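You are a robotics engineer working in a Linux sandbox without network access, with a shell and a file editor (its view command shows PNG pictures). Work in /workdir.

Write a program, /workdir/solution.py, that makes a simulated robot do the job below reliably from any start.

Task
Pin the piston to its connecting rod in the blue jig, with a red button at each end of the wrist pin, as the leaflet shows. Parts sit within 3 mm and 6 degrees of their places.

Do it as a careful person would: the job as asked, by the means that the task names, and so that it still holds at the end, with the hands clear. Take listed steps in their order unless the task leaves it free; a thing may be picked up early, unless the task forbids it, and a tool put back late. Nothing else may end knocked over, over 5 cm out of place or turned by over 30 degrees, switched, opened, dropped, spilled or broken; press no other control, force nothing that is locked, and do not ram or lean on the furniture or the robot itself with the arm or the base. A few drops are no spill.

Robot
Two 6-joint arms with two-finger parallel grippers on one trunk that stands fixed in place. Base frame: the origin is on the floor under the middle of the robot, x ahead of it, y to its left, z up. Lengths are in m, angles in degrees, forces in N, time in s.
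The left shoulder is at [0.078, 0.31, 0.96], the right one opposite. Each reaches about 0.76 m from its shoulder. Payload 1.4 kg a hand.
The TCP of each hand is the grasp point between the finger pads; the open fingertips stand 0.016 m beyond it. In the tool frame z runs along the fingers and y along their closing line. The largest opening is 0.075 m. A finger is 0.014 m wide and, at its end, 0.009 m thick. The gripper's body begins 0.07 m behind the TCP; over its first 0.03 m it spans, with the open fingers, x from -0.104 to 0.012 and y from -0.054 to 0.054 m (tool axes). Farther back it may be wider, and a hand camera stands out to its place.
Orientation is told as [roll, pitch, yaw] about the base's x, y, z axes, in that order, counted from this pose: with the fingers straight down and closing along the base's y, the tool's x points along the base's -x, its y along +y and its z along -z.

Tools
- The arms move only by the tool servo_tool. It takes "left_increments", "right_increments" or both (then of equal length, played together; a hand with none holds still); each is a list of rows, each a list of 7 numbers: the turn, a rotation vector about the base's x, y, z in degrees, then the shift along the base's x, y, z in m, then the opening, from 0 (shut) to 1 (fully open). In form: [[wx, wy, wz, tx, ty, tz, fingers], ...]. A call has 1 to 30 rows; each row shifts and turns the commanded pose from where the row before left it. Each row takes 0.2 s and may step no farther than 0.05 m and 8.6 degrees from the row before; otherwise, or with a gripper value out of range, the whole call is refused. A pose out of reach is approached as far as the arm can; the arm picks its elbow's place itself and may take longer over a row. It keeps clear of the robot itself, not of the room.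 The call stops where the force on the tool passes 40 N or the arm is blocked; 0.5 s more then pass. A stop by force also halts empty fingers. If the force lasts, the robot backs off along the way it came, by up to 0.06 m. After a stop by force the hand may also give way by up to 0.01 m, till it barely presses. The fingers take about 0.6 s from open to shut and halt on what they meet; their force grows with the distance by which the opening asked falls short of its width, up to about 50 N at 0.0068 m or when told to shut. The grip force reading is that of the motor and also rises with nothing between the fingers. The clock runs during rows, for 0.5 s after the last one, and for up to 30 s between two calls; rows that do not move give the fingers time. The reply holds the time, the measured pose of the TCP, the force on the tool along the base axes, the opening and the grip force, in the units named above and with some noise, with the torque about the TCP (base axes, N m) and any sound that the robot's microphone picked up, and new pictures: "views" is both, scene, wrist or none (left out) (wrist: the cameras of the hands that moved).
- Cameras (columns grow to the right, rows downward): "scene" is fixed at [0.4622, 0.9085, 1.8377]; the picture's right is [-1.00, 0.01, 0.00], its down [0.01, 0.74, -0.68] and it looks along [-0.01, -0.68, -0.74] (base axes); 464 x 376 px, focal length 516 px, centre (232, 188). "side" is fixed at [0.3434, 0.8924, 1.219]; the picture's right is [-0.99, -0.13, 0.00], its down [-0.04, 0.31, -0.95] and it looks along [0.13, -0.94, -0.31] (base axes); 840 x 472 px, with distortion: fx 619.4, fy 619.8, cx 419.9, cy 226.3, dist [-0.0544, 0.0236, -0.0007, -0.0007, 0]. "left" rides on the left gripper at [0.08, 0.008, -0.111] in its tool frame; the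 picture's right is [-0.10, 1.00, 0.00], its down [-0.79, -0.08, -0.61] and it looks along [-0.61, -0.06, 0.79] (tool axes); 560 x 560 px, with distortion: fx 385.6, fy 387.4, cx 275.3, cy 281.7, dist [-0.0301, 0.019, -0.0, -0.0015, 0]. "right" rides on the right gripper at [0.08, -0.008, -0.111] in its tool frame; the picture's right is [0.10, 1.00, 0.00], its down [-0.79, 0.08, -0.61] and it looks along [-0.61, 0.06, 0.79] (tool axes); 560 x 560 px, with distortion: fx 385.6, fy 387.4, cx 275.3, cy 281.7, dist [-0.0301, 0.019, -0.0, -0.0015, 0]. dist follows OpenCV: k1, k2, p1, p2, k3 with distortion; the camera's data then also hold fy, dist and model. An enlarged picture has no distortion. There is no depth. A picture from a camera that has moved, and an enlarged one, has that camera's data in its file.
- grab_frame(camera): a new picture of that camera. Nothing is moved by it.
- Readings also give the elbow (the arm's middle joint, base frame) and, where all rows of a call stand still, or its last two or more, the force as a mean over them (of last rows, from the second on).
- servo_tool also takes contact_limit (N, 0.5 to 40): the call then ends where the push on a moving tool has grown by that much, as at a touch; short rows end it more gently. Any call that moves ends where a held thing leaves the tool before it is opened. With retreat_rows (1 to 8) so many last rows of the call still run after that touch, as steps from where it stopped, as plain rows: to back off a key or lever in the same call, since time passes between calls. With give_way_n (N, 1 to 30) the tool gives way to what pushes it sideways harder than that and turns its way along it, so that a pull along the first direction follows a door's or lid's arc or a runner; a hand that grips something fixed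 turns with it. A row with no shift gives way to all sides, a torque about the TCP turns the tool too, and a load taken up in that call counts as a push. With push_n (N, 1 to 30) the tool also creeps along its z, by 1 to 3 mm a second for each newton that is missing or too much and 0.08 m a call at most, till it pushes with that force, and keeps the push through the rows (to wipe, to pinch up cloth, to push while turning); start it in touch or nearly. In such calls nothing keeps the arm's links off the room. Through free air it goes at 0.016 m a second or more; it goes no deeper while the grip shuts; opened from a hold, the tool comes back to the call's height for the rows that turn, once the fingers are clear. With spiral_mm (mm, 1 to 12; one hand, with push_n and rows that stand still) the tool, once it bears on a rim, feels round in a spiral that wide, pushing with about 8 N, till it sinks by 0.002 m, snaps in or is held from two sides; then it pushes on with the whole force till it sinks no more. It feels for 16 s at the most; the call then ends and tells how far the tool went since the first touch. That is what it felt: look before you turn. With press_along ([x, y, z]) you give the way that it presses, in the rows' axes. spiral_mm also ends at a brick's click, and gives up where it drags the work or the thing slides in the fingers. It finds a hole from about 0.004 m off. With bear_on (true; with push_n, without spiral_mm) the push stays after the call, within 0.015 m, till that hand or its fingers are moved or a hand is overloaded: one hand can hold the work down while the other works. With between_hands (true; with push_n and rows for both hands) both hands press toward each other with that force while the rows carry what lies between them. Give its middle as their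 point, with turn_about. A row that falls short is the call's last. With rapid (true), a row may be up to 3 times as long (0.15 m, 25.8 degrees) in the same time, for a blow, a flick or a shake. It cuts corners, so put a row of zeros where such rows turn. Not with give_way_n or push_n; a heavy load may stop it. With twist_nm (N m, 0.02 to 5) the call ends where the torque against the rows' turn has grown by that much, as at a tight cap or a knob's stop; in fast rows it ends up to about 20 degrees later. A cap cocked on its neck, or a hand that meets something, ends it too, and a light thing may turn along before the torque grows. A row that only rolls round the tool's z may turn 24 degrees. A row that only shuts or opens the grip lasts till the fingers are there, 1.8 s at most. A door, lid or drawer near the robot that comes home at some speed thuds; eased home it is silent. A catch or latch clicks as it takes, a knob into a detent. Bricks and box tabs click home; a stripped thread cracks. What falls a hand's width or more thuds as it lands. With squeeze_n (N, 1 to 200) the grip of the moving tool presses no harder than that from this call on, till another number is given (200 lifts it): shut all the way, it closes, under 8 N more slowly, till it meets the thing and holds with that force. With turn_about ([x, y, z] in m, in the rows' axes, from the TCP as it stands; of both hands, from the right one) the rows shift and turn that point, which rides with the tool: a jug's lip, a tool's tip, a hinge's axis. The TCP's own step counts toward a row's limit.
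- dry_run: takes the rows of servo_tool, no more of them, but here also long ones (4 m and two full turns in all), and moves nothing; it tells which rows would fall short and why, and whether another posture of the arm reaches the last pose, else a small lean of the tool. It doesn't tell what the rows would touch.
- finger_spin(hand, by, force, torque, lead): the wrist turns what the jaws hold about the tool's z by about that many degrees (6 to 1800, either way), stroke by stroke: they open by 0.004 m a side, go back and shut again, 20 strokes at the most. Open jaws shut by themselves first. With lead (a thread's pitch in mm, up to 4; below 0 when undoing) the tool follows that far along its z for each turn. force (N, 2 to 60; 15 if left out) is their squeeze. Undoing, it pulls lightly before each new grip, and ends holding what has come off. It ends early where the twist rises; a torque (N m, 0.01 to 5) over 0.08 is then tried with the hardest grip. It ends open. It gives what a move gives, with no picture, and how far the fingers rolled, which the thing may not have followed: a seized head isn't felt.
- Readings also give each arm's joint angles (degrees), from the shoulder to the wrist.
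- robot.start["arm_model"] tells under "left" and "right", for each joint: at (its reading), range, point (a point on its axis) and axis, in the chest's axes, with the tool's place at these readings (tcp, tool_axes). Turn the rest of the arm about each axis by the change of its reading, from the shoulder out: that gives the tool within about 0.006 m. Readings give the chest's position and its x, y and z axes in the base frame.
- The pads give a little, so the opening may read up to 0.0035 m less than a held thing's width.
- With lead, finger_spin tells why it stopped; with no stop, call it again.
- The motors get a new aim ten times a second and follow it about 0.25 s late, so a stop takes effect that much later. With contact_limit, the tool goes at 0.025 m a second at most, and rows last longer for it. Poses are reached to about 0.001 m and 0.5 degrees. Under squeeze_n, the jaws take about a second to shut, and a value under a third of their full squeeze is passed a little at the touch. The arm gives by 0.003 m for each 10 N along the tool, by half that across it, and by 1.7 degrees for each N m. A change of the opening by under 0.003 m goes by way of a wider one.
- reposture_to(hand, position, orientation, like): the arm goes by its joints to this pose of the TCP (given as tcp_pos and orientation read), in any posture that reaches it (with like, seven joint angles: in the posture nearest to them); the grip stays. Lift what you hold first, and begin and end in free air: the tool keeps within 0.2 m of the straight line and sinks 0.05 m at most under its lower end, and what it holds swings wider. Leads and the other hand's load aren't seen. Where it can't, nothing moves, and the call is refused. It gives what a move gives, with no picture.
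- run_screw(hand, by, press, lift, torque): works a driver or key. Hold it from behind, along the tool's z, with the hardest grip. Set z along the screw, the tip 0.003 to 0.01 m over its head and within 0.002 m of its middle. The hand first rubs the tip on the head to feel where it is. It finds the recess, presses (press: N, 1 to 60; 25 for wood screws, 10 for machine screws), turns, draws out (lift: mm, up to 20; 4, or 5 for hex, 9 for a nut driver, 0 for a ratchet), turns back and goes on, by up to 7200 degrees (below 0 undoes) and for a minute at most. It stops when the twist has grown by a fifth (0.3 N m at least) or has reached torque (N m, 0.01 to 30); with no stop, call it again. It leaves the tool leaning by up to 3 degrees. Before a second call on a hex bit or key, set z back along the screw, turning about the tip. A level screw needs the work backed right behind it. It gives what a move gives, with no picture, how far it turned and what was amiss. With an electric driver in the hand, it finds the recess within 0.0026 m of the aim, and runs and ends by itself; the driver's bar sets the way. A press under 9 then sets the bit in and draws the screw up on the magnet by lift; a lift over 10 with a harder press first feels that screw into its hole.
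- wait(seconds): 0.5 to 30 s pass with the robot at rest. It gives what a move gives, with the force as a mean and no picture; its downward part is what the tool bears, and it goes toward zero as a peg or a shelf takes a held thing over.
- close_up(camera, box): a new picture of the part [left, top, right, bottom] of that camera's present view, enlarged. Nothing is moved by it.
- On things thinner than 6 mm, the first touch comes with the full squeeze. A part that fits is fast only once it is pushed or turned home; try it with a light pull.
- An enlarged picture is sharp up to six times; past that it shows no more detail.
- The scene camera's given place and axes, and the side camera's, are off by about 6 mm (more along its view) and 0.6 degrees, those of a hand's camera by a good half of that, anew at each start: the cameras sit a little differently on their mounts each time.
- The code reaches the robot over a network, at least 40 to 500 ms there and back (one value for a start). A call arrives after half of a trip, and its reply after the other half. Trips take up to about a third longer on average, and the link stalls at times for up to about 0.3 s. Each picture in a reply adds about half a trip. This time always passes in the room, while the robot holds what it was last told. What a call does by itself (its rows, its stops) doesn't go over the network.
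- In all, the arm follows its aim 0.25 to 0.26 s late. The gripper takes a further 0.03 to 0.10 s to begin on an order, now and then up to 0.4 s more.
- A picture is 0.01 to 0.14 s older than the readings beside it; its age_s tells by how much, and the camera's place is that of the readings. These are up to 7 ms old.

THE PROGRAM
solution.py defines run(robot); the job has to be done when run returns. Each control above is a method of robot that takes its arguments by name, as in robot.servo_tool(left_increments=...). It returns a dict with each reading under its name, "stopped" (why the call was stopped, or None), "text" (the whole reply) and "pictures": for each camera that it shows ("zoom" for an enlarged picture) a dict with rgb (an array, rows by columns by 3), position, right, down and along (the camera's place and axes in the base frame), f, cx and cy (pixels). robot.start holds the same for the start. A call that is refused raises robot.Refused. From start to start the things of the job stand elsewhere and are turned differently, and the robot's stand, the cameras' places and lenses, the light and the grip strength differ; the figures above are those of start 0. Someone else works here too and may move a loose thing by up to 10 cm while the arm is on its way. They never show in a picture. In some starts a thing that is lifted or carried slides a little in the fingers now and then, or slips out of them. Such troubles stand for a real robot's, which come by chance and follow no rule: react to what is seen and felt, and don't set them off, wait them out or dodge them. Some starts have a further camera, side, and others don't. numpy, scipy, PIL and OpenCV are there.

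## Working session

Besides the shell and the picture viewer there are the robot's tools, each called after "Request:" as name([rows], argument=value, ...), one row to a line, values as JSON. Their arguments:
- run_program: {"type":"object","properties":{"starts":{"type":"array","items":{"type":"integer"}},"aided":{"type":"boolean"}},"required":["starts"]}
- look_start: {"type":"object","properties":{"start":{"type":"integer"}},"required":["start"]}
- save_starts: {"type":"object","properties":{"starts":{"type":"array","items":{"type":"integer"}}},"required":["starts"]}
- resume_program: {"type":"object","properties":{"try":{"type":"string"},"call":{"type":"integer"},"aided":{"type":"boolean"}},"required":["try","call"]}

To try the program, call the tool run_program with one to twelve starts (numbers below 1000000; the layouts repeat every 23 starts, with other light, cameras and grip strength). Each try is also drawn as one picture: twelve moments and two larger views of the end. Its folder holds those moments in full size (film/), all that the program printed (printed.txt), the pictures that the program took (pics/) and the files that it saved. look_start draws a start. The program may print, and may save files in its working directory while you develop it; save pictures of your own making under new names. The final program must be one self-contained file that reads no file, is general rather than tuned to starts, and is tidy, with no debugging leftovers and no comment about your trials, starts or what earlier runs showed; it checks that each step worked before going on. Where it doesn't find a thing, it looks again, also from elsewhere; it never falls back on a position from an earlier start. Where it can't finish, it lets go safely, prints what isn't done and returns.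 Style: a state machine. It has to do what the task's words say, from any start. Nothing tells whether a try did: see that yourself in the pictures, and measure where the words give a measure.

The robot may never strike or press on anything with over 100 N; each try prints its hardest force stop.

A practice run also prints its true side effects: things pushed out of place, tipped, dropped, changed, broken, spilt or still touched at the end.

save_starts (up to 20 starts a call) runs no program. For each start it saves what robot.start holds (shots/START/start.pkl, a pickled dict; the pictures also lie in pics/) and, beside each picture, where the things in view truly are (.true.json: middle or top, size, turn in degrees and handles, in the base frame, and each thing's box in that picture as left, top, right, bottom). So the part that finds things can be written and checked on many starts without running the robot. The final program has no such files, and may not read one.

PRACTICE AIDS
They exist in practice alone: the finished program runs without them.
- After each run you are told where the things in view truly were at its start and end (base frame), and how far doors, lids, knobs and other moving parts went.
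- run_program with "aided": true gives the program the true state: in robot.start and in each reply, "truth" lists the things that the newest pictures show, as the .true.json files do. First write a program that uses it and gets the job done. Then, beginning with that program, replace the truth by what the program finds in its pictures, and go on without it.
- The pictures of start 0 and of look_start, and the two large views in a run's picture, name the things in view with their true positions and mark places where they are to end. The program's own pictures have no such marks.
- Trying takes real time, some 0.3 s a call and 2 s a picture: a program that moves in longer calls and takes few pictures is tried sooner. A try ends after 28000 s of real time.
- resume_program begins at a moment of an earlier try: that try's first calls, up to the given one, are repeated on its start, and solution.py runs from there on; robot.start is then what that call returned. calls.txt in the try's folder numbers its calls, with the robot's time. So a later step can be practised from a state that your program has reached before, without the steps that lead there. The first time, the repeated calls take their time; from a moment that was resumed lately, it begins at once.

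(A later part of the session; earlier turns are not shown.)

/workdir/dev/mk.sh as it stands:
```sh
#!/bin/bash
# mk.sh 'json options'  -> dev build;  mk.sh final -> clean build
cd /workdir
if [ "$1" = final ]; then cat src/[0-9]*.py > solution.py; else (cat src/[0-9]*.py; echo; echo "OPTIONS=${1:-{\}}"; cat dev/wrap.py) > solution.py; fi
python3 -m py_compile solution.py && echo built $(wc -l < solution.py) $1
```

```bash
cd /workdir && for s in 341 342; do echo "#### $s"; grep -nE "^==|>>|!!|LOST|stock|route" runs/055_start$s/log.txt | cut -c1-220; done; ls runs/055_start342
```

```text
#### 341
1:== survey #0 t=0 cpu=1 step 0
16:  stock 738s jig [504.5 -30.8 729.4] up0; strip [355.  -49.  730.6] up0; rod [ 297.9 -339.   741.6] up0; piston [371.5 215.9 766.4] up90; cradle [356.5  95.9 730. ] up0; button [ 371.8 -158.7  737.8] up3; button [292.
17:== choose #38 t=145 cpu=104 step 0
18:== fetch #38 t=145 cpu=104 step 0
19:  route 8.6s r w23 (0.29 -0.03 lean 24 to 90)->(0.50 -0.03 lean 25 to 59)
28:== carry #49 t=215 cpu=108 step 0
30:  route 7.1s r w21 (0.29 -0.03 lean 26 to 89)->(0.50 -0.03 lean 25 to -1)
31:== present #50 t=215 cpu=110 step 0
39:== enter #59 t=249 cpu=115 step 0
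55:== lower #74 t=285 cpu=121 step 0
61:== check #80 t=304 cpu=123 step 0
64:== choose #82 t=304 cpu=124 step 1
65:== fetch #82 t=304 cpu=124 step 1
66:  route 2.5s r w38 (0.36 0.17 lean 50 to 84)->(0.50 -0.04 lean 40 to 89 back)
73:  >> Setback: the piston has moved.
74:== recover #87 t=332 cpu=133 step 1
76:== choose #88 t=343 cpu=133 step 1
77:== fetch #88 t=343 cpu=133 step 1
78:  route 3.8s r w38 (0.30 0.16 lean 51 to 84)->(0.50 -0.04 lean 40 to 89 back)
87:== carry #97 t=376 cpu=136 step 1
89:  route 5.6s r w38 (0.29 0.16 lean 50 to 85)->(0.50 -0.04 lean 40 to 90 back)
90:== present #98 t=376 cpu=139 step 1
93:   !! 99 stopped in row 3 (right hand): the arm was blocked; the commanded pose is now the measured one None
96:  >> Setback: the right arm was stopped: stopped in row 3 (right hand): the arm was blocked; the commanded pose is now the measured one.
97:== recover #100 t=384 cpu=140 step 1
100:== carry #102 t=391 cpu=140 step 1
102:  route 2.7s r w38 (0.28 0.14 lean 44 to 87)->(0.50 -0.04 lean 40 to 90 back)
103:== present #103 t=391 cpu=142 step 1
111:== enter #113 t=428 cpu=146 step 1
124:== lower #125 t=462 cpu=156 step 1
130:== check #131 t=482 cpu=158 step 1
133:== choose #133 t=482 cpu=159 step 2
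134:== fetch #133 t=482 cpu=159 step 2
135:  route 3.0s r w25 (0.38 -0.34 lean 30 to -1)->(0.35 -0.38 lean 30 to 80) | r w25 (0.35 -0.37 lean 20 to -100)->(0.50 -0.13 lean 20 to 89)
145:== carry #145 t=532 cpu=162 step 2
147:  route 2.0s r w25 (0.38 -0.34 lean 29 to -1)->(0.33 -0.26 lean 30 to -60) | r w50 (0.32 -0.34 lean 30 to 30)->(0.45 -0.18 lean 30 to -2)
148:== park #146 t=532 cpu=163 step 2
158:== fetch #160 t=581 cpu=165 step 2
159:  route 2.7s r w50 (0.32 -0.34 lean 30 to 30)->(0.45 -0.18 lean 30 to -2)
172:== carry #175 t=652 cpu=173 step 2
174:  route 0.9s r w51 (0.32 -0.34 lean 30 to 29)->(0.45 -0.18 lean 30 to -2)
175:== present #176 t=652 cpu=174 step 2
184:== slide #185 t=684 cpu=179 step 2
206:== centre #206 t=733 cpu=189 step 2
216:== check #218 t=764 cpu=194 step 2
219:== choose #220 t=764 cpu=195 step 3
220:== fetch #220 t=764 cpu=195 step 3
221:  route 7.4s r w23 (0.43 0.02 lean 25 to 128)->(0.50 -0.03 lean 25 to 43)
233:== carry #232 t=826 cpu=202 step 3
235:  route 2.9s r w23 (0.42 0.02 lean 25 to 129)->(0.50 -0.03 lean 25 to 42)
236:== present #233 t=826 cpu=204 step 3
245:== enter #245 t=876 cpu=211 step 3
267:== lower #267 t=932 cpu=221 step 3
276:== check #276 t=960 cpu=225 step 3
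280:== choose #278 t=960 cpu=227 step 4
281:== fetch #278 t=960 cpu=227 step 4
282:  route 4.3s r w23 (0.36 -0.16 lean 26 to -54)->(0.50 -0.03 lean 25 to 43)
291:== carry #289 t=1008 cpu=233 step 4
293:  route 7.5s r w22 (0.36 -0.16 lean 26 to -55)->(0.50 -0.03 lean 25 to 57)
294:== present #290 t=1008 cpu=236 step 4
302:== enter #299 t=1041 cpu=240 step 4
315:== lower #311 t=1071 cpu=246 step 4
318:== check #314 t=1084 cpu=246 step 4
322:== push #316 t=1084 cpu=249 step 4
332:== check #328 t=1124 cpu=251 step 4
336:== choose #330 t=1124 cpu=253 step 5
337:== finish #330 t=1124 cpu=253 step 5
342:== report #334 t=1151 cpu=253 step 5
343:  >> The piston is pinned to its rod, with a button at each end.
#### 342
1:== survey #0 t=0 cpu=1 step 0
16:  stock 682s jig [596.4 172.1 729.5] up0; strip [446.9 153.7 730.8] up0; rod [ 551.1 -239.5  738.8] up1; piston [363.9 385.1 777.9] up177; cradle [447.9 298.  729.8] up0; button [357.1  98.  736. ] up3; button [411.5 
17:== choose #37 t=149 cpu=85 step 0
18:== fetch #37 t=149 cpu=85 step 0
19:  route 9.6s l w23 (0.35 0.10 lean 28 to -28)->(0.59 0.17 lean 25 to -15)
28:== carry #48 t=221 cpu=90 step 0
30:  route 7.2s l w21 (0.36 0.10 lean 26 to -28)->(0.59 0.17 lean 25 to -15)
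31:== present #49 t=221 cpu=92 step 0
39:== enter #58 t=256 cpu=96 step 0
58:== lower #76 t=301 cpu=103 step 0
64:== check #82 t=321 cpu=104 step 0
67:== choose #84 t=321 cpu=105 step 1
68:== fetch #84 t=321 cpu=105 step 1
69:  route 10.1s l w38 (0.35 0.39 lean 42 to 2)->(0.60 0.32 lean 40 to 60) | l w57 (0.61 0.33 lean 30 to -30)->(0.59 0.18 lean 30 to -0)
78:== carry #96 t=375 cpu=110 step 1
80:  route 2.9s l w38 (0.35 0.38 lean 42 to 2)->(0.60 0.32 lean 40 to 60) | l w57 (0.61 0.33 lean 30 to -30)->(0.59 0.18 lean 30 to -0)
81:== park #97 t=375 cpu=113 step 1
94:== fetch #114 t=453 cpu=116 step 1
95:  route 4.5s l w57 (0.60 0.33 lean 30 to -26)->(0.59 0.18 lean 30 to -0)
104:== carry #123 t=493 cpu=120 step 1
106:  route 3.9s l w57 (0.60 0.32 lean 30 to -27)->(0.60 0.18 lean 30 to -0)
107:== present #124 t=493 cpu=122 step 1
115:== enter #132 t=520 cpu=125 step 1
125:== lower #141 t=546 cpu=130 step 1
131:== check #147 t=567 cpu=131 step 1
134:== choose #149 t=567 cpu=132 step 2
135:== fetch #149 t=567 cpu=132 step 2
136:  route 5.0s r w25 (0.48 -0.18 lean 0 to 94 back)->(0.42 -0.12 lean 0 to 0 back) | r w50 (0.36 -0.17 lean 35 to -10)->(0.55 0.02 lean 35 to -0)
146:== carry #158 t=607 cpu=135 step 2
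148:  route 3.0s r w25 (0.48 -0.18 lean 1 to -89)->(0.42 -0.12 lean 0 to 110) | r w50 (0.36 -0.17 lean 35 to -10)->(0.55 0.02 lean 35 to -0)
149:== park #159 t=607 cpu=137 step 2
159:== fetch #170 t=652 cpu=139 step 2
160:  route 3.3s r w50 (0.36 -0.17 lean 36 to -9)->(0.55 0.02 lean 35 to -0)
170:== carry #182 t=699 cpu=142 step 2
172:  route 1.7s r w51 (0.36 -0.16 lean 35 to -10)->(0.55 0.02 lean 35 to -1)
173:== present #183 t=699 cpu=143 step 2
184:== slide #194 t=748 cpu=149 step 2
203:   !! 213 stopped in row 27 (right hand): the arm was blocked; the commanded pose is now the measured one None
206:  >> Setback: the right arm was stopped: stopped in row 27 (right hand): the arm was blocked; the commanded pose is now the measured one.
207:== recover #214 t=807 cpu=160 step 2
211:== carry #217 t=822 cpu=160 step 2
213:  route 2.1s r w51 (0.54 -0.03 lean 37 to -3)->(0.55 0.02 lean 37 to -2)
214:== present #218 t=822 cpu=161 step 2
222:== slide #225 t=841 cpu=165 step 2
235:== centre #237 t=876 cpu=170 step 2
248:== check #252 t=916 cpu=176 step 2
251:== choose #254 t=916 cpu=177 step 3
252:== fetch #254 t=916 cpu=177 step 3
253:  route 4.3s l w23 (0.37 0.17 lean 35 to -95)->(0.59 0.18 lean 35 to -30)
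265:== carry #267 t=975 cpu=181 step 3
267:  route 2.1s l w22 (0.38 0.17 lean 35 to -94)->(0.59 0.18 lean 37 to -45)
268:== present #268 t=975 cpu=182 step 3
276:== enter #277 t=1009 cpu=186 step 3
295:== lower #295 t=1056 cpu=195 step 3
304:== check #304 t=1086 cpu=198 step 3
308:== choose #306 t=1086 cpu=201 step 4
309:== fetch #306 t=1086 cpu=201 step 4
310:  route 11.6s l w23 (0.41 0.25 lean 5 to -91)->(0.59 0.18 lean 35 to -45)
322:== carry #317 t=1144 cpu=207 step 4
324:  route 3.6s l w22 (0.41 0.25 lean 5 to -106)->(0.59 0.17 lean 35 to 16)
325:== present #318 t=1144 cpu=209 step 4
333:== enter #327 t=1181 cpu=213 step 4
355:== lower #348 t=1236 cpu=225 step 4
358:== check #351 t=1249 cpu=225 step 4
362:== review #353 t=1249 cpu=227 step 4
365:== check #356 t=1265 cpu=228 step 4
369:  >> Setback: no button sits in the top of the bore.
370:== recover #358 t=1265 cpu=230 step 4
371:== survey #358 t=1265 cpu=230 step 4
400:  stock 61s jig [594.7 173.2 729.5] up0; strip [445.7 155.3 730.8] up1; rod [596.  173.6 792.4] up0; piston [595.9 172.8 793.3] up0; cradle [446.9 298.5 730.4] up0; button [595.  173.3 753.7] up0; pin [596.8 173.2 79
401:== choose #396 t=1428 cpu=283 step 4
402:== fetch #396 t=1428 cpu=283 step 4
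403:  route 3.1s l w23 (0.59 0.18 lean 60 to -25)->(0.59 0.18 lean 35 to -45)
412:== carry #406 t=1498 cpu=288 step 4
414:  route 1.9s l w22 (0.59 0.18 lean 59 to -27)->(0.59 0.18 lean 39 to -28)
415:== present #407 t=1498 cpu=291 step 4
423:== enter #415 t=1525 cpu=294 step 4
433:== lower #424 t=1551 cpu=299 step 4
436:== check #427 t=1565 cpu=299 step 4
440:== push #429 t=1565 cpu=301 step 4
450:== check #441 t=1607 cpu=303 step 4
454:== choose #443 t=1607 cpu=305 step 5
455:== finish #443 t=1607 cpu=305 step 5
460:== report #447 t=1636 cpu=306 step 5
461:  >> The piston is pinned to its rod, with a button at each end.
calls.txt
cp_0.pkl
cp_114.pkl
cp_123.pkl
cp_124.pkl
cp_132.pkl
cp_141.pkl
cp_147.pkl
cp_149.pkl
cp_158.pkl
cp_159.pkl
cp_170.pkl
cp_182.pkl
cp_183.pkl
cp_194.pkl
cp_214.pkl
cp_217.pkl
cp_218.pkl
cp_225.pkl
cp_237.pkl
cp_252.pkl
cp_254.pkl
cp_267.pkl
cp_268.pkl
cp_277.pkl
cp_295.pkl
cp_304.pkl
cp_306.pkl
cp_317.pkl
cp_318.pkl
cp_327.pkl
cp_348.pkl
cp_351.pkl
cp_353.pkl
cp_356.pkl
cp_358.pkl
cp_37.pkl
cp_396.pkl
cp_406.pkl
cp_407.pkl
cp_415.pkl
cp_424.pkl
cp_427.pkl
cp_429.pkl
cp_441.pkl
cp_443.pkl
cp_447.pkl
cp_48.pkl
cp_49.pkl
cp_58.pkl
cp_76.pkl
cp_82.pkl
cp_84.pkl
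cp_96.pkl
cp_97.pkl
film
film.png
lk_041.pkl
lk_043.pkl
lk_045.pkl
lk_049.pkl
lk_056.pkl
lk_058.pkl
lk_061.pkl
lk_064.pkl
lk_067.pkl
lk_070.pkl
lk_073.pkl
lk_076.pkl
lk_079.pkl
lk_084.pkl
lk_088.pkl
lk_091.pkl
lk_093.pkl
lk_097.pkl
lk_105.pkl
lk_108.pkl
lk_114.pkl
lk_117.pkl
lk_119.pkl
lk_121.pkl
lk_124.pkl
lk_130.pkl
lk_132.pkl
lk_135.pkl
lk_138.pkl
lk_141.pkl
lk_144.pkl
lk_149.pkl
lk_152.pkl
lk_154.pkl
lk_156.pkl
lk_159.pkl
lk_162.pkl
lk_164.pkl
lk_170.pkl
lk_174.pkl
lk_177.pkl
lk_179.pkl
lk_183.pkl
lk_192.pkl
lk_194.pkl
lk_197.pkl
lk_200.pkl
lk_203.pkl
lk_206.pkl
lk_209.pkl
lk_212.pkl
lk_218.pkl
lk_223.pkl
lk_225.pkl
lk_228.pkl
lk_231.pkl
lk_234.pkl
lk_237.pkl
lk_240.pkl
lk_243.pkl
lk_246.pkl
lk_249.pkl
lk_254.pkl
lk_260.pkl
lk_262.pkl
lk_264.pkl
lk_268.pkl
lk_275.pkl
lk_277.pkl
lk_280.pkl
lk_283.pkl
lk_286.pkl
lk_289.pkl
lk_292.pkl
lk_295.pkl
lk_298.pkl
lk_301.pkl
lk_306.pkl
lk_311.pkl
lk_313.pkl
lk_315.pkl
lk_318.pkl
lk_325.pkl
lk_327.pkl
lk_330.pkl
lk_333.pkl
lk_336.pkl
lk_339.pkl
lk_342.pkl
lk_345.pkl
lk_348.pkl
lk_353.pkl
lk_358.pkl
lk_399.pkl
lk_402.pkl
lk_404.pkl
lk_407.pkl
lk_413.pkl
lk_415.pkl
lk_418.pkl
lk_421.pkl
lk_424.pkl
lk_429.pkl
lk_443.pkl
log.txt
moves.txt
pics
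printed.txt
solution.py
start.pkl
sv_037.pkl
sv_396.pkl
truth.json
v037_0s.jpg
v037_1s.jpg
v037_2s.jpg
v037_3s.jpg
v037_4s.jpg
v037_5s.jpg
v037_6s.jpg
v037_7s.jpg
v037_8s.jpg
v037_9s.jpg
v041_0.jpg
v043_0.jpg
v045_0.jpg
v049_0.jpg
v056_0.jpg
v056_1.jpg
v058_0.jpg
v058_1.jpg
v061_0.jpg
v061_1.jpg
v064_0.jpg
v064_1.jpg
v067_0.jpg
v067_1.jpg
v070_0.jpg
v070_1.jpg
v073_0.jpg
v073_1.jpg
v076_0.jpg
v076_1.jpg
v079_0.jpg
v079_1.jpg
v084_0.jpg
v084_1.jpg
v088_0.jpg
v091_0.jpg
v093_0.jpg
v097_0.jpg
v105_0.jpg
v108_0.jpg
v114_0.jpg
v117_0.jpg
v119_0.jpg
v121_0.jpg
v124_0.jpg
v130_0.jpg
v130_1.jpg
v132_0.jpg
v132_1.jpg
v135_0.jpg
v135_1.jpg
v138_0.jpg
v138_1.jpg
v141_0.jpg
v141_1.jpg
v144_0.jpg
v144_1.jpg
v149_0.jpg
v149_1.jpg
v152_0.jpg
v154_0.jpg
v156_0.jpg
v159_0.jpg
v162_0.jpg
v164_0.jpg
v170_0.jpg
v174_0.jpg
v177_0.jpg
v179_0.jpg
v183_0.jpg
v192_0.jpg
v192_1.jpg
v194_0.jpg
v194_1.jpg
v197_0.jpg
v197_1.jpg
v200_0.jpg
v200_1.jpg
v203_0.jpg
v203_1.jpg
v206_0.jpg
v206_1.jpg
v209_0.jpg
v209_1.jpg
v212_0.jpg
v212_1.jpg
v218_0.jpg
v223_0.jpg
v223_1.jpg
v225_0.jpg
v225_1.jpg
v228_0.jpg
v228_1.jpg
v231_0.jpg
v231_1.jpg
v234_0.jpg
v234_1.jpg
v237_0.jpg
v237_1.jpg
v240_0.jpg
v240_1.jpg
v243_0.jpg
v243_1.jpg
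v246_0.jpg
v246_1.jpg
v249_0.jpg
v249_1.jpg
v254_0.jpg
v254_1.jpg
v260_0.jpg
v262_0.jpg
v264_0.jpg
v268_0.jpg
v275_0.jpg
v275_1.jpg
v277_0.jpg
v277_1.jpg
v280_0.jpg
v280_1.jpg
v283_0.jpg
v283_1.jpg
v286_0.jpg
v286_1.jpg
v289_0.jpg
v289_1.jpg
v292_0.jpg
v292_1.jpg
v295_0.jpg
v295_1.jpg
v298_0.jpg
v298_1.jpg
v301_0.jpg
v301_1.jpg
v306_0.jpg
v306_1.jpg
v311_0.jpg
v313_0.jpg
v315_0.jpg
v318_0.jpg
v325_0.jpg
v325_1.jpg
v327_0.jpg
v327_1.jpg
v330_0.jpg
v330_1.jpg
v333_0.jpg
v333_1.jpg
v336_0.jpg
v336_1.jpg
v339_0.jpg
v339_1.jpg
v342_0.jpg
v342_1.jpg
v345_0.jpg
v345_1.jpg
v348_0.jpg
v348_1.jpg
v353_0.jpg
v353_1.jpg
v358_0.jpg
v358_1.jpg
v396_0s.jpg
v396_1s.jpg
v396_2s.jpg
v396_3s.jpg
v396_4s.jpg
v396_5s.jpg
v396_6s.jpg
v396_7s.jpg
v396_8s.jpg
v396_9s.jpg
v399_0.jpg
v402_0.jpg
v404_0.jpg
v407_0.jpg
v413_0.jpg
v413_1.jpg
v415_0.jpg
v415_1.jpg
v418_0.jpg
v418_1.jpg
v421_0.jpg
v421_1.jpg
v424_0.jpg
v424_1.jpg
v429_0.jpg
v429_1.jpg
v443_0.jpg
v443_1.jpg
```

```bash
cd /workdir && grep -E "stock" runs/055_start338/log.txt runs/055_start361/log.txt | cut -c1-420; echo; sed -n 86,112p runs/055_start341/log.txt | cut -c1-260; echo; sed -n 184,211p runs/055_start342/log.txt | cut -c1-260; echo; sed -n 333,370p runs/055_start342/log.txt | cut -c1-260; sed -n 400p runs/055_start342/log.txt
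```

```text
runs/055_start338/log.txt:  stock 729s jig [599.8  62.8 729.7] up0; strip [449.7  46.  730.4] up0; rod [ 424.3 -288.4  738.2] up1; piston [452.1 190.7 788.9] up1; button [ 436.8 -160.1  735.9] up4; button [449.2 137.6 738.9] up88; pin [467.3  47.7 767.7] up2;
runs/055_start338/log.txt:  stock 89s jig [597.8  62.2 729.4] up0; strip [447.5  45.4 730.9] up0; rod [ 422.2 -289.   738.7] up1; piston [596.7  63.1 793.6] up0; button [597.5  62.7 753.8] up0; button [447.  136.8 739.9] up89; pin [465.7  47.3 768. ] up1; cradle [450.6 190.  729.8] up0;
runs/055_start361/log.txt:  stock 720s jig [600.9  64.1 729.7] up0; strip [450.8  47.4 730.3] up0; rod [ 425.  -287.   738.5] up1; piston [453.1 192.2 788.9] up1; button [ 437.8 -158.7  736. ] up4; button [450.2 139.  738.9] up89; pin [468.4  49.  767.7] up1;
runs/055_start361/log.txt:  stock 87s jig [598.6  64.3 729.6] up0; strip [448.3  47.4 730.8] up0; rod [ 423.3 -287.   739. ] up1; piston [598.8  63.9 794.1] up0; button [597.8  64.6 754. ] up0; button [447.4 138.8 740.1] up89; pin [466.3  49.2 768.1] up1; cradle [451.1 192.2 729.8] up0;

  move #97 r want [-0.  0. 50.] left [-1.4 -0.4  2. ] 0.5d bias [ 0.2 -0.2 -0.   0.1 -0.1  0. ] F [ 0.3  1.3 -4.5] w37.7
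== carry #97 t=376 cpu=136 step 1
  look #98 1.6s pis0.80/0.8 cra0.66/0.1 
  route 5.6s r w38 (0.29 0.16 lean 50 to 85)->(0.50 -0.04 lean 40 to 90 back)
== present #98 t=376 cpu=139 step 1
  way r 0.6s to (0.50 -0.04 lean 40 to 90 back) n3 lack 5
  way r 0.6s to (0.50 -0.04 lean 40 to 90 back) n3 lack 5
   !! 99 stopped in row 3 (right hand): the arm was blocked; the commanded pose is now the measured one None
   TEXT 99 stopped in row 3 (right hand): the arm was blocked; the commanded pose is now the measured one
  move #100 r want [ 206.4 -200.2   84.4] left [ 216.9 -180.1  105.8] 174.1d bias [ 0.1 -0.1  0.1 -0.1 -0.1  0. ] F [-0.2  0.8 -2.7] w37.7
  >> Setback: the right arm was stopped: stopped in row 3 (right hand): the arm was blocked; the commanded pose is now the measured one.
== recover #100 t=384 cpu=140 step 1
    offset depth 45.6 (mouth 18) aside [-169.4 -220.3    0. ] tilt 95.5
  move #102 r want [-0.6 -7.5 18.5] left [ 6.4 -0.8  6.7] 1.1d bias [-0.2 -0.5 -0.5  0.5  0.5 -0.1] F [-2.4 -0.9 -5. ] w37.7
== carry #102 t=391 cpu=140 step 1
  look #103 1.0s pis0.79/0.8 cra0.71/0.4 
  route 2.7s r w38 (0.28 0.14 lean 44 to 87)->(0.50 -0.04 lean 40 to 90 back)
== present #103 t=391 cpu=142 step 1
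  way r 0.6s to (0.50 -0.04 lean 40 to 90 back) n3 lack 0
  move #107 r want [ 224.4 -175.7   93.4] left [ 1.3 11.5 10.2] 1.6d bias [ 0.5 -0.5 -0.5  0.5  0.5  0.5] F [-0.2  0.4 -5.1] w37.7
  way l 0.1s to (0.44 0.16 lean 48 to -75) n1 lack 0
  move #109 l want [ 201.5 -174.4 -117.9] left [-0.8 -0.5  1.2] 0.1d bias [ 0.3 -0.2 -0.1  0.2 -0.   0.1] F [ 0.4 -0.7  1.7] w75.0
  look #111 1.8s jig0.79/0.8 str0.73/1.9 rod0.73/0.9 pis0.76/1.8 cra0.71/1.0 but0.78/1.0 but0.73/0.7 pin0.75/1.7 
  look #113 1.0s jig0.81/0.6 pis0.78/0.5 but0.83/0.7 pin0.81/1.1 
    offset depth 52.5 (mouth 18) aside [11.2  0.9  0. ] tilt 1.8
== enter #113 t=428 cpu=146 step 1
  move #114 r want [ -1.7  12.9 -22.2] left [1.3 1.2 4.1] 0.5d bias [ 0.5 -0.5 -0.5  0.5  0.5  0.4] F [-1.2 -0.4 -5.3] w37.7

== slide #194 t=748 cpu=149 step 2
  move #195 r want [  6.7   7.1 -11.9] left [-0.2 -1.1  2.1] 0.2d bias [-0.1 -0.5 -0.3  0.  -0.1  0.1] F [ 5.9  4.1 -5.9] w51.5
  look #197 8.6s jig0.58/0.9 str0.87/0.1 rod0.63/1.4 pis0.78/1.0 
    offset depth 49.8 (mouth 36) aside [ 0.  -0.   4.8] tilt 0.7
  move #198 r want [-0.2  1.5  3.6] left [-0.9 -0.9 -0.3] 0.4d bias [ 0.  -0.5  0.2 -0.2  0.2  0.3] F [ 0.6  0.1 -4.3] w51.5
  look #200 4.1s jig0.56/0.9 str0.87/0.1 rod0.64/1.3 pis0.78/1.0 
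    offset depth 48.9 (mouth 36) aside [ 0.   1.9 10.2] tilt 0.2
  move #201 r want [-1.8  0.5 -0.7] left [0.1 0.4 0.3] 0.2d bias [-0.  -0.3  0.1 -0.3 -0.1  0.2] F [ 2.7  0.9 -4.8] w51.5
  look #203 5.0s jig0.59/0.9 str0.87/0.1 rod0.64/1.3 pis0.78/1.0 
    offset depth 49.1 (mouth 36) aside [ 0.  -0.6  7.1] tilt 0.2
  move #204 r want [ 0.7  7.6 -7.7] left [1.9 1.  1.4] 0.6d bias [-0.1 -0.1 -0.5  0.4  0.2  0.4] F [-1.9 -2.9 -5.4] w51.5
  look #206 3.5s jig0.71/0.8 str0.87/0.1 rod0.73/1.2 pis0.79/1.0 
    offset depth 40.0 (mouth 36) aside [ 0.  -2.9  0.3] tilt 0.8
  move #207 r want [ 1.3 -0.9 -0.1] left [ 1.3  1.  -0.5] 0.3d bias [-0.1 -0.3  0.2 -0.3  0.   0.2] F [ 1.7  1.  -5.8] w51.5
  look #209 2.1s jig0.79/0.8 str0.87/0.1 rod0.69/1.3 pis0.79/1.0 
    offset depth 41.0 (mouth 36) aside [ 0.  -1.3 -0.9] tilt 1.2
  move #210 r want [ 0.6 -0.3 -0.5] left [-1.6  0.7 -1.2] 0.3d bias [-0.  -0.1 -0.  -0.1  0.2  0.2] F [ 5.5  3.6 -4.6] w51.5
  look #212 4.2s jig0.77/0.9 str0.87/0.1 rod0.73/1.3 pis0.78/1.0 
    offset depth 40.6 (mouth 36) aside [0.  0.8 1.1] tilt 1.0
   !! 213 stopped in row 27 (right hand): the arm was blocked; the commanded pose is now the measured one None
   TEXT 213 stopped in row 27 (right hand): the arm was blocked; the commanded pose is now the measured one
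  move #214 r want [-0.1 14.  -1.1] left [-3.1  5.7 -0.6] 1.0d bias [-0.  -0.4  0.5 -0.4  0.2  0.3] F [ 1.   0.8 -0.5] w51.5
  >> Setback: the right arm was stopped: stopped in row 27 (right hand): the arm was blocked; the commanded pose is now the measured one.
== recover #214 t=807 cpu=160 step 2
    offset depth 33.1 (mouth 36) aside [0.  7.1 2.3] tilt 1.3
  move #216 r want [ -5.9 -15.8  -3.4] left [0.1 1.6 2.2] 0.2d bias [-0.  -0.4  0.5 -0.4  0.2  0.3] F [-1.8 -1.7 -5.1] push [0. 0. 0.] w51.5
  move #217 r want [-6.4  0.2 18.9] left [ 0.9 -0.1  4.3] 0.3d bias [-0.1 -0.5  0.5 -0.4  0.1  0. ] F [ 3.   2.6 -5.6] w51.5
== carry #217 t=822 cpu=160 step 2

== enter #327 t=1181 cpu=213 step 4
  move #328 l want [  2.7  -3.  -29.8] left [-0.1  1.6  1.4] 0.1d bias [-0.2  0.2 -0.5  0.5 -0.3  0. ] F [ 0.8 -0.5 -0.7] w22.0
  look #330 7.9s rod0.83/0.3 pis0.78/1.4 but0.83/1.3 
    offset depth 29.7 (mouth 19) aside [-0.1 -0.3  0. ] tilt 0.1
  move #331 l want [ 0.3 -0.2 -6.1] left [-1.3  0.9  0.5] 0.1d bias [-0.2 -0.1  0.1  0.2 -0.2 -0.1] F [ 0.3 -0.5 -0.4] w22.0
  look #333 5.6s rod0.84/0.3 pis0.80/1.4 but0.84/1.3 
    offset depth 23.5 (mouth 19) aside [ 1.7 -0.4  0. ] tilt 0.1
  move #334 l want [0.5 1.7 0.1] left [-1.  -0.3  0. ] 0.3d bias [-0.2 -0.2  0.4  0.  -0.2  0.2] F [ 0.4  0.1 -1. ] w22.0
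  look #336 4.2s rod0.83/0.3 pis0.79/1.5 but0.84/1.3 
    offset depth 22.8 (mouth 19) aside [ 0.4 -0.4  0. ] tilt 0.2
  move #337 l want [0.3 0.5 0.8] left [-0.3 -1.4 -2.1] 0.3d bias [-0.1 -0.   0.3  0.  -0.3  0.2] F [-1.5 -0.2  0.2] w22.0
  look #339 2.4s rod0.83/0.3 pis0.79/1.5 but0.84/1.3 
    offset depth 25.3 (mouth 19) aside [-2.2  0.6  0. ] tilt 0.0
  move #340 l want [-0.6 -2.2 -1.7] left [-0.2  0.1  1.2] 0.3d bias [-0.1 -0.  -0.1  0.2 -0.3  0.2] F [ 1.3 -1.4 -0.7] w22.0
  look #342 2.8s rod0.83/0.3 pis0.80/1.5 but0.83/1.3 
    offset depth 22.1 (mouth 19) aside [-0.8 -0.3  0. ] tilt 0.2
  move #343 l want [ 0.3 -0.7  1.5] left [-2.2  2.1  1. ] 0.4d bias [-0.2 -0.2  0.1  0.4 -0.5  0. ] F [1.3 0.  0.7] w22.0
  look #345 4.6s rod0.83/0.3 pis0.80/1.4 but0.84/1.3 
    offset depth 24.5 (mouth 19) aside [0.3 1.2 0. ] tilt 0.2
  move #346 l want [-1.1  0.3 -6.9] left [0.1 0.4 4.2] 0.3d bias [-0.1  0.2 -0.2  0.2 -0.3  0.1] F [ 1.6  0.4 -0.4] push [-0.  -0.  -1.5] w22.0
  look #348 1.9s rod0.83/0.3 pis0.80/1.4 but0.82/0.6 
    offset depth 13.5 (mouth 19) aside [-0.1 -0.5  0. ] tilt 0.4
== lower #348 t=1236 cpu=225 step 4
    offset depth 13.5 (mouth 19) aside [-0.1 -0.5  0. ] tilt 0.4
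  move #351 l want [-14.5  -4.1  47.7] left [-2.8  1.7 -1.3] 0.1d bias [-0.2 -0.5  0.5 -0.5 -0.2  0.1] F [-2.5  0.9 -0.9] w33.9
== check #351 t=1249 cpu=225 step 4
    offset depth -0.0 (mouth 19) aside [ 0. -0.  0.] tilt 0.0
  look #353 3.0s rod0.84/0.3 pis0.76/1.4 
    offset depth -0.0 (mouth 19) aside [ 0. -0.  0.] tilt 0.1
== review #353 t=1249 cpu=227 step 4
  way l 0.2s to (0.52 0.21 lean 48 to -30) n1 lack 0
  move #355 l want [-59.7  42.2   6.3] left [-1.8  2.3 -0.4] 0.9d bias [-0.2 -0.2 -0.3  0.5 -0.3  0.2] F [ 1.1  0.5 -0.8] w75.1
== check #356 t=1265 cpu=228 step 4
    offset depth -0.0 (mouth 19) aside [ 0. -0.  0.] tilt 0.0
  look #358 3.3s rod0.83/0.3 pis0.76/1.5 
    offset depth -0.0 (mouth 19) aside [-0.2  0.   0. ] tilt 0.0
  >> Setback: no button sits in the top of the bore.
== recover #358 t=1265 cpu=230 step 4
  stock 61s jig [594.7 173.2 729.5] up0; strip [445.7 155.3 730.8] up1; rod [596.  173.6 792.4] up0; piston [595.9 172.8 793.3] up0; cradle [446.9 298.5 730.4] up0; button [595.  173.3 753.7] up0; pin [596.8 173.2 793.5] up0; button [594.3 174.  845.7] up155;
```

```bash
cd /workdir && R=runs/055_start342; python3 dev/sheet.py pics/a.png 4 380 0 $R/v327_0.jpg $R/v327_1.jpg $R/v342_0.jpg $R/v342_1.jpg $R/v348_0.jpg $R/v348_1.jpg $R/v353_0.jpg $R/v353_1.jpg $R/v358_0.jpg $R/v358_1.jpg $R/v402_0.jpg $R/v407_0.jpg; cat src/45_arm.py
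```

```text
# ---------------------------------------------------------------- an arm

PLAY = np.radians([0.18, 0.95, 0.49, 0.5, 0.36, 0.28])  # how far the aim has to lead a joint to overcome its friction
SHAKE = np.outer(np.linspace(2.3, 0.85, 12) * (-1) ** np.arange(12), PLAY * [1, 1, -1, -1, 1, 1])  # dies away in the middle of that play
LEVERS = np.array([0.55, 0.55, 0.55, 0.4, 0.35, 0.33])  # roughly how far the hand goes for each radian
STIFFNESS = np.array([80, 80, 80, 10, 10, 10.0])  # N m per radian
SLACK = spread(1.3, 0.2)
FULL_OPENING = 75.0
DOWN = np.diag([-1.0, 1, -1])  # the tool's axes with the fingers straight down


def tool(p, course, lean):
    """A hand's pose: fingers down, then leaned (below 0: pointing ahead) and turned to a course."""
    return pose(p, turn(Z, course) @ turn(Y, lean) @ DOWN)


def camera_pose(picture):
    return pose(picture['position'], square_up(np.c_[picture['right'], picture['down'], picture['along']]))


def string(a, b, radius, count):
    return np.c_[np.linspace(a, b, count), np.full(count, radius)]


@functools.lru_cache(maxsize=32)
def hand_balls(width):
    """Points and balls on the gripper, its camera and the wrist, in the tool frame."""
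    h, balls = width / 2, []
    for z in (16, 11, 5.7, -1, -9, -18, -27, -36, -46, -54, -61):
        back, inner, outer = (np.interp(z, (-61, -46, 5.7, 16), row) for row in ((-98, -94, -33, -9), (2, 2, 0.5, 0), (26, 26, 9, 9)))
        balls += [(x, g * (h + y), z, 0) for g in (1, -1) for y in (inner, outer) for x in np.linspace(back, 6.5, 3 + int(-back / 16))]
    balls += [(x, y, -62, 7) for x in np.linspace(-92, 4, 7) for y in np.linspace(-h - 16, h + 16, 5)]
    balls += [(x, y, -85, 16) for x in np.linspace(-90, -2, 5) for y in (-40, 0, 40)]
    return np.vstack([balls, string((20, 0, -118), (70, 0, -118), 7, 5), string((88, -8, -118), (88, 8, -118), 16, 2),
                      string((-44, 0, -120), (-44, 0, -185), 34, 3)]) * MM


class Arm:
    """One arm: where its hand truly is, and how to move it despite its soft, sticky joints."""

    def __init__(self, robot, belief, side):
        self.robot, self.belief, self.side, self.chain = robot, belief, side, Chain(robot.start, side)
        self.base = Node(pose())
        self.joints = Joints(self.chain, self.base)
        self.hand = Node(pose(), None, self.joints)
        self.camera = Node(pose(), None, self.hand)
        belief.reset(self.base, spread(2.5, 0.2))
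        belief.reset(self.joints, np.diag(np.radians([0.7, 1.2, 1.8, 2, 1.8, 2]) ** 2))
        belief.reset(self.hand, SLACK)
        belief.reset(self.camera, spread(3, 0.45))
        self.held, self.bearing, self.tint, self.mount, self.samples = None, False, None, pose(), 0
        self.read(robot.start)
        self.read_picture(robot.start['pictures'][side])
        self.camera.value = self.mount
        self.aim, self.bias, self.opening = self.q, np.zeros(6), FULL_OPENING

    @property
    def q(self):
        return self.joints.q

    @property
    def touching(self):
        return abs(self.force[2] + (self.held.kind.weight if self.bearing else 0)) > 2.8 or np.linalg.norm(self.force[:2]) > 12

    def read(self, reply):
        self.width, self.force = reply[self.side + '_width'] / MM, np.array(reply[self.side + '_contact_force'])
        self.leaning = any(self.side in line and 'leant' in line for line in reply.get('text', '').splitlines())
        self.hand.shape = hand_shape(round(2 * self.width) / 2)
        self.fresh, self.free = True, False
        R = Rotation.from_euler('xyz', reply[self.side + '_orientation'], degrees=True).as_matrix()
        self.arrive(self.chain.inverse(pose(reply[self.side + '_tcp_pos'], R @ DOWN))[0])

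    def read_picture(self, picture):
        """The camera's place in a picture tells the joints' positions with less noise than the readings do."""
        camera = camera_pose(picture)
        if self.fresh:
            self.fresh, self.samples = False, self.samples + 1
            self.mount = moved(self.mount, gap(self.mount, inv(self.chain.forward(self.q)[0]) @ camera) / self.samples)
        q = self.chain.inverse(camera @ inv(self.mount))[0]
        self.learn(self.q - q)
        self.arrive(q)

    def learn(self, miss):
        """Let the aim lead the joints by more where they have stayed short of it in free air."""
        if self.free:
            excess = self.bias + 0.8 * miss
            self.bias = np.clip(excess, -0.008, 0.008)
            self.aim = self.aim - (excess - self.bias)

    def arrive(self, q):
        """The farther the joints have gone, the less is known of how the arm and its load hang."""
        keep, self.joints.q = np.exp(-abs(q - self.q).sum() / 0.5), q
        self.hand.value = moved(pose(), keep * gap(pose(), self.hand.value))
        load = 1 + self.held.kind.weight / 2 if self.held else 1
        self.belief.loosen(self.hand, (1 - keep ** 2) * load * SLACK + spread(0.15, 0.025), keep)
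        self.belief.loosen(self.joints, (1 - keep ** 2) * np.radians(0.06) ** 2 * np.eye(6))
        self.belief.loosen(self.camera, spread(0.03, 0.005))
        if self.held:
            self.belief.loosen(self.held, (1 - keep ** 2) * hinged(spread([2, 0.1, 2], [0.4, 2, 0.4]), self.held.value[:3, 3]))

    def solve(self, T):
        """The joint readings that put the hand at T, and their margin (degrees)."""
        return self.chain.inverse(inv(self.base.T) @ T @ inv(self.hand.value), self.joints.value)

    def pose_at(self, q):
        return self.base.T @ self.chain.forward(q + self.joints.value)[0] @ self.hand.value

    def link_balls(self, q):
        shoulder, elbow, wrist, hand = apply(self.base.T, self.chain.forward(q + self.joints.value)[1])[1:5]
        return np.vstack([string(hand, wrist, 0.042, 3), string(wrist, elbow, 0.045, 6), string(elbow, shoulder, 0.05, 5)[:-1]])

    def balls(self, q, width=None):
        balls = hand_balls(round(self.width if width is None else width))
        return np.vstack([np.c_[apply(self.pose_at(q), balls[:, :3]), balls[:, 3]], self.link_balls(q)])

    def give(self, q, force, point):
        """How far the aim has to lead the joints to exert a force at a point of the tool frame."""
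        T, points, axes = self.chain.forward(q + self.joints.value)
        return np.cross(axes, apply(T, point) - points) @ force / STIFFNESS

    def sag(self, q, lead):
        """How far the hand hangs from an aim that leads the joints by so much."""
        return np.linalg.norm(self.pose_at(q + lead)[:3, 3] - self.pose_at(q)[:3, 3])

    def lead(self, q):
        """The lead at which the joints would rest at q without friction."""
        if not self.bearing:
            return self.bias
        return self.bias + self.give(q, self.held.kind.weight * Z, apply(self.held.value, self.held.kind.balance))

    def ease(self, q):
        """The part of a heavy load's lead that is left to the joints' friction at rest, as a long lead is taken for a blocked arm."""
        lead = self.lead(q) - self.bias
        return 0.7 * ramp(self.sag(q, lead), 0.04, 0.05) * np.clip(lead / 3, -PLAY, PLAY)

    def drive(self, aims, opening=None):
        self.opening = self.opening if opening is None else opening
        aims = np.clip(aims, *(self.chain.limits + np.radians([1, -1])).T)
        poses, rows = [self.chain.forward(q)[0] for q in (self.aim, *aims)], []
        for step in map(gap, poses, poses[1:]):
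            parts = 1 + int(max(np.linalg.norm(step[:3]) / 0.048, np.linalg.norm(step[3:]) / 0.145))
            rows += [[*np.degrees(step[3:] / parts).tolist(), *(step[:3] / parts).tolist(), float(self.opening / FULL_OPENING)]] * parts
        for last in range(len(rows) % 30 or 30, len(rows) + 1, 30):
            reply = self.robot.servo_tool(**{self.side + '_increments': rows[max(last - 30, 0):last]}, give_way_n=30)
            self.read(reply)
            if reply['stopped'] or 'out of reach' in reply['text']:
                self.read(self.robot.wait(seconds=1))
                self.aim = self.q + (self.bias if reply['stopped'] and self.touching else self.lead(self.q))
                raise Setback(f"the {self.side} arm was stopped: {reply['stopped'] or 'out of reach'}")
        self.aim = aims[-1]

    def follow(self, stations, pace=30.0, opening=None, force=None, point=(0, 0, 0)):
        """Go smoothly through joint positions at up to pace mm a row, and shake off the joints' friction at the end.

        With a force the hand is expected to touch something, and presses on it at a point of the tool frame."""
        stations = np.array([self.q, *stations])
        marks = np.r_[0, np.cumsum(np.linalg.norm(np.diff(stations, axis=0) * LEVERS, axis=1) + 1e-9)]
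        part = np.linspace(0, 1, 3 + int(1.5 * marks[-1] / (pace * MM)))
        path = np.stack([np.interp(marks[-1] * part ** 2 * (3 - 2 * part), marks, joint) for joint in stations.T], 1)
        push = 0 if force is None else self.give(path[-1], np.asarray(force, float), point)
        way, aims = np.zeros(6), []
        for last, q in zip(path, path[1:]):
            way = np.clip(way + (q - last) / np.radians(0.3), -1, 1)
            aims.append(q + self.lead(q) + way * PLAY)
        rest = path[-1] + self.lead(path[-1]) + push
        self.drive([*aims, *(rest + SHAKE), rest, rest - self.ease(path[-1])], opening)
        miss = path[-1] - self.q
        if self.leaning or force is None and self.touching and np.linalg.norm(miss * LEVERS) > 0.025:
            self.drive(aims[len(aims) // 2:][::-1])
            raise Setback(f'the {self.side} arm has met something')
        self.free = force is None and not self.touching
        self.learn(miss)

    def nudge(self, T, force=None, point=(0, 0, 0)):
        """A short, exact move of the hand to T."""
        q, margin = self.solve(T)
        if margin < 0:
            raise Setback(f'the {self.side} arm cannot reach its aim')
        self.follow([q], 8, force=force, point=point)

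    def press(self, force, point=(0, 0, 0)):
        """Exert a force from where the hand stands."""
        self.follow([self.q], force=force, point=point)

    def set_fingers(self, width):
        """Work the fingers while the arm stays as it is."""
        self.drive([self.q + self.lead(self.q) - self.ease(self.q) + 0.03 * (-1) ** k * PLAY for k in range(8)], width)
```

View /workdir/pics/a.png

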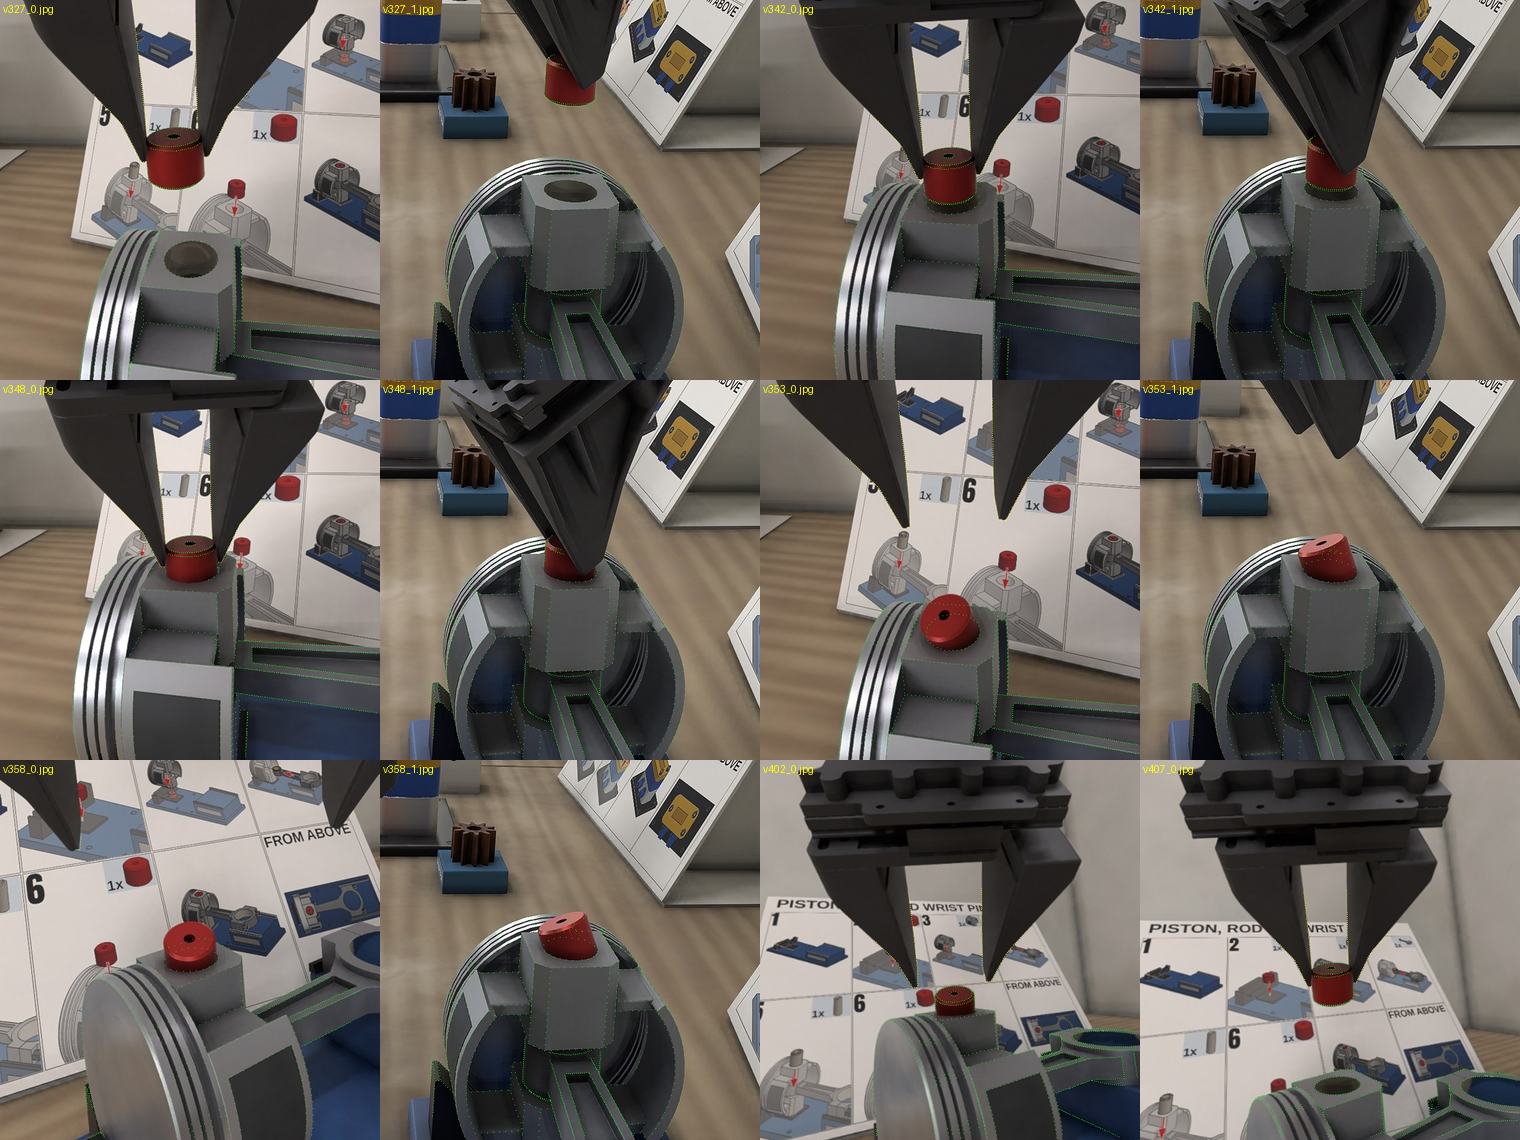

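```bash
cd /workdir && dev/mk.sh final && cp solution.py dev/final_056.py && head -30 solution.py && grep -nE "open\(|pickle|truth|aided|np\.load|imread|imwrite|TODO|debug|print\(" solution.py; python3 -m pyflakes solution.py 2>/dev/null; grep -n "#" solution.py | cut -c1-200
```

```text
built 2219 final
"""Pins the piston to its connecting rod in the blue jig, with a red button at each end of the wrist pin.

The hands' cameras find the jig and the parts by laying models of their edges on the pictures. The same fit keeps
track of where the hands truly are and of how a part sits in the fingers. A planner picks the arm and the grip,
and puts a part down for a new grip where one grip will not do. The state machine at the end of the file fits the
parts in the leaflet's order, with the free hand's camera watching, and checks each one before it goes on.
"""
import copy
import functools
import itertools

import cv2
import numpy as np
from scipy import ndimage
from scipy.spatial.distance import cdist
from scipy.spatial.transform import Rotation

MM = 1e-3
X, Y, Z = np.eye(3)


class Setback(Exception):
    """A step did not go as meant."""


# ---------------------------------------------------------------- poses

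def unit(v):
    return v / np.maximum(np.linalg.norm(v, axis=-1, keepdims=True), 1e-12)

1181:        on_table = self.footprint(cells[ndimage.binary_opening(self.bare, iterations=2).ravel()])
1203:    def footprint(self, points):
1208:        return np.any([self.footprint(apply(t.T, t.shape.corners)) for t in things], 0)
1782:            print(f'Setback: {trouble}.')
1971:        print('The pin was lost over the bore and lies nowhere else: it is taken to have fallen in.')
2214:        print('Not done: ' + '; '.join(left) + '.' if left else 'The piston is pinned to its rod, with a button at each end.')
26:# ---------------------------------------------------------------- poses
96:# ---------------------------------------------------------------- shapes
221:# ---------------------------------------------------------------- the things (mm)
297:                   (-45, -72, 8, 2, 26), (-61, -94, 8, 2, 26)])  # z, from x, to x, inner and outer face
315:# ---------------------------------------------------------------- pictures
383:        self.zone = zone  # the ball within which edges are matched
559:# ---------------------------------------------------------------- what is known
680:# ---------------------------------------------------------------- finding things
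866:# ---------------------------------------------------------------- kinematics
946:# ---------------------------------------------------------------- an arm
948:PLAY = np.radians([0.18, 0.95, 0.49, 0.5, 0.36, 0.28])  # how far the aim has to lead a joint to overcome its friction
949:SHAKE = np.outer(np.linspace(2.3, 0.85, 12) * (-1) ** np.arange(12), PLAY * [1, 1, -1, -1, 1, 1])  # dies away in the middle of that play
950:LEVERS = np.array([0.55, 0.55, 0.55, 0.4, 0.35, 0.33])  # roughly how far the hand goes for each radian
951:STIFFNESS = np.array([80, 80, 80, 10, 10, 10.0])  # N m per radian
954:DOWN = np.diag([-1.0, 1, -1])  # the tool's axes with the fingers straight down
1135:# ---------------------------------------------------------------- the workplace
1138:REGION = np.array([(0.2, -0.55), (0.8, 0.6)])  # the part of the table that the arms can touch
1140:PLINTH = (0.16, 0.93)  # front and top of the plate on which the arms stand
1146:REST = (0.24, 0.33, 1.01, 0, -12)  # these are the left hand's; the right hand's are their mirror images
1188:        fringe = ndimage.binary_dilation(self.clutter & solid, np.ones((3, 3)), 9, unknown)  # low clutter may go on where it is hidden
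1327:    # ------------------------------------------------------------ the survey
1390:    # ------------------------------------------------------------ keeping track
1476:# ---------------------------------------------------------------- grips and routes
1478:MAKESHIFT = 12  # the cost of a grip that is good only for getting a part out of an awkward place
1573:    # ------------------------------------------------------------ from grip to grip
1603:        brushing = 0 if least > -0.002 else 60 if least > -0.005 else np.inf  # a last resort
1622:        if kind is ROD:  # its eye is hard to watch for a camera that looks along it from behind, or past an arm that reaches across
1626:            costs[1] += by_the_shank * np.where(slope[1] < -0.97, 16, 8)  # this is less steady, most of all from straight above
1675:    # ------------------------------------------------------------ from place to place
1691:            balls[-2:, 3] -= 0.02  # next to the shoulder the arm's place is well known
1696:            least = lack = (0.01 if arm.held else 0.005) * (len(stations) > 3)  # the detour is a last resort
1740:# ---------------------------------------------------------------- the job
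1758:ON_THE_EYE = 0.043  # the depth at which the pin is held up by a rod that is out of line
1759:PATIENCE = 10  # setbacks that are borne in one step
1781:        except (Setback, self.world.robot.Refused, ValueError, IndexError, cv2.error) as trouble:  # a fit may come out empty
1836:    # ------------------------------------------------------------ moves and looks
1941:    # ------------------------------------------------------------ states
1978:        part.missing = True  # a part that no route leads from is searched for anew
2126:            unseen = part.kind is PISTON and not self.world.all(CRADLE)  # the piston may have hidden its cradle
2128:        if step is STEPS[-1] and depth < 0.011:  # too little of it is left to take hold of
```

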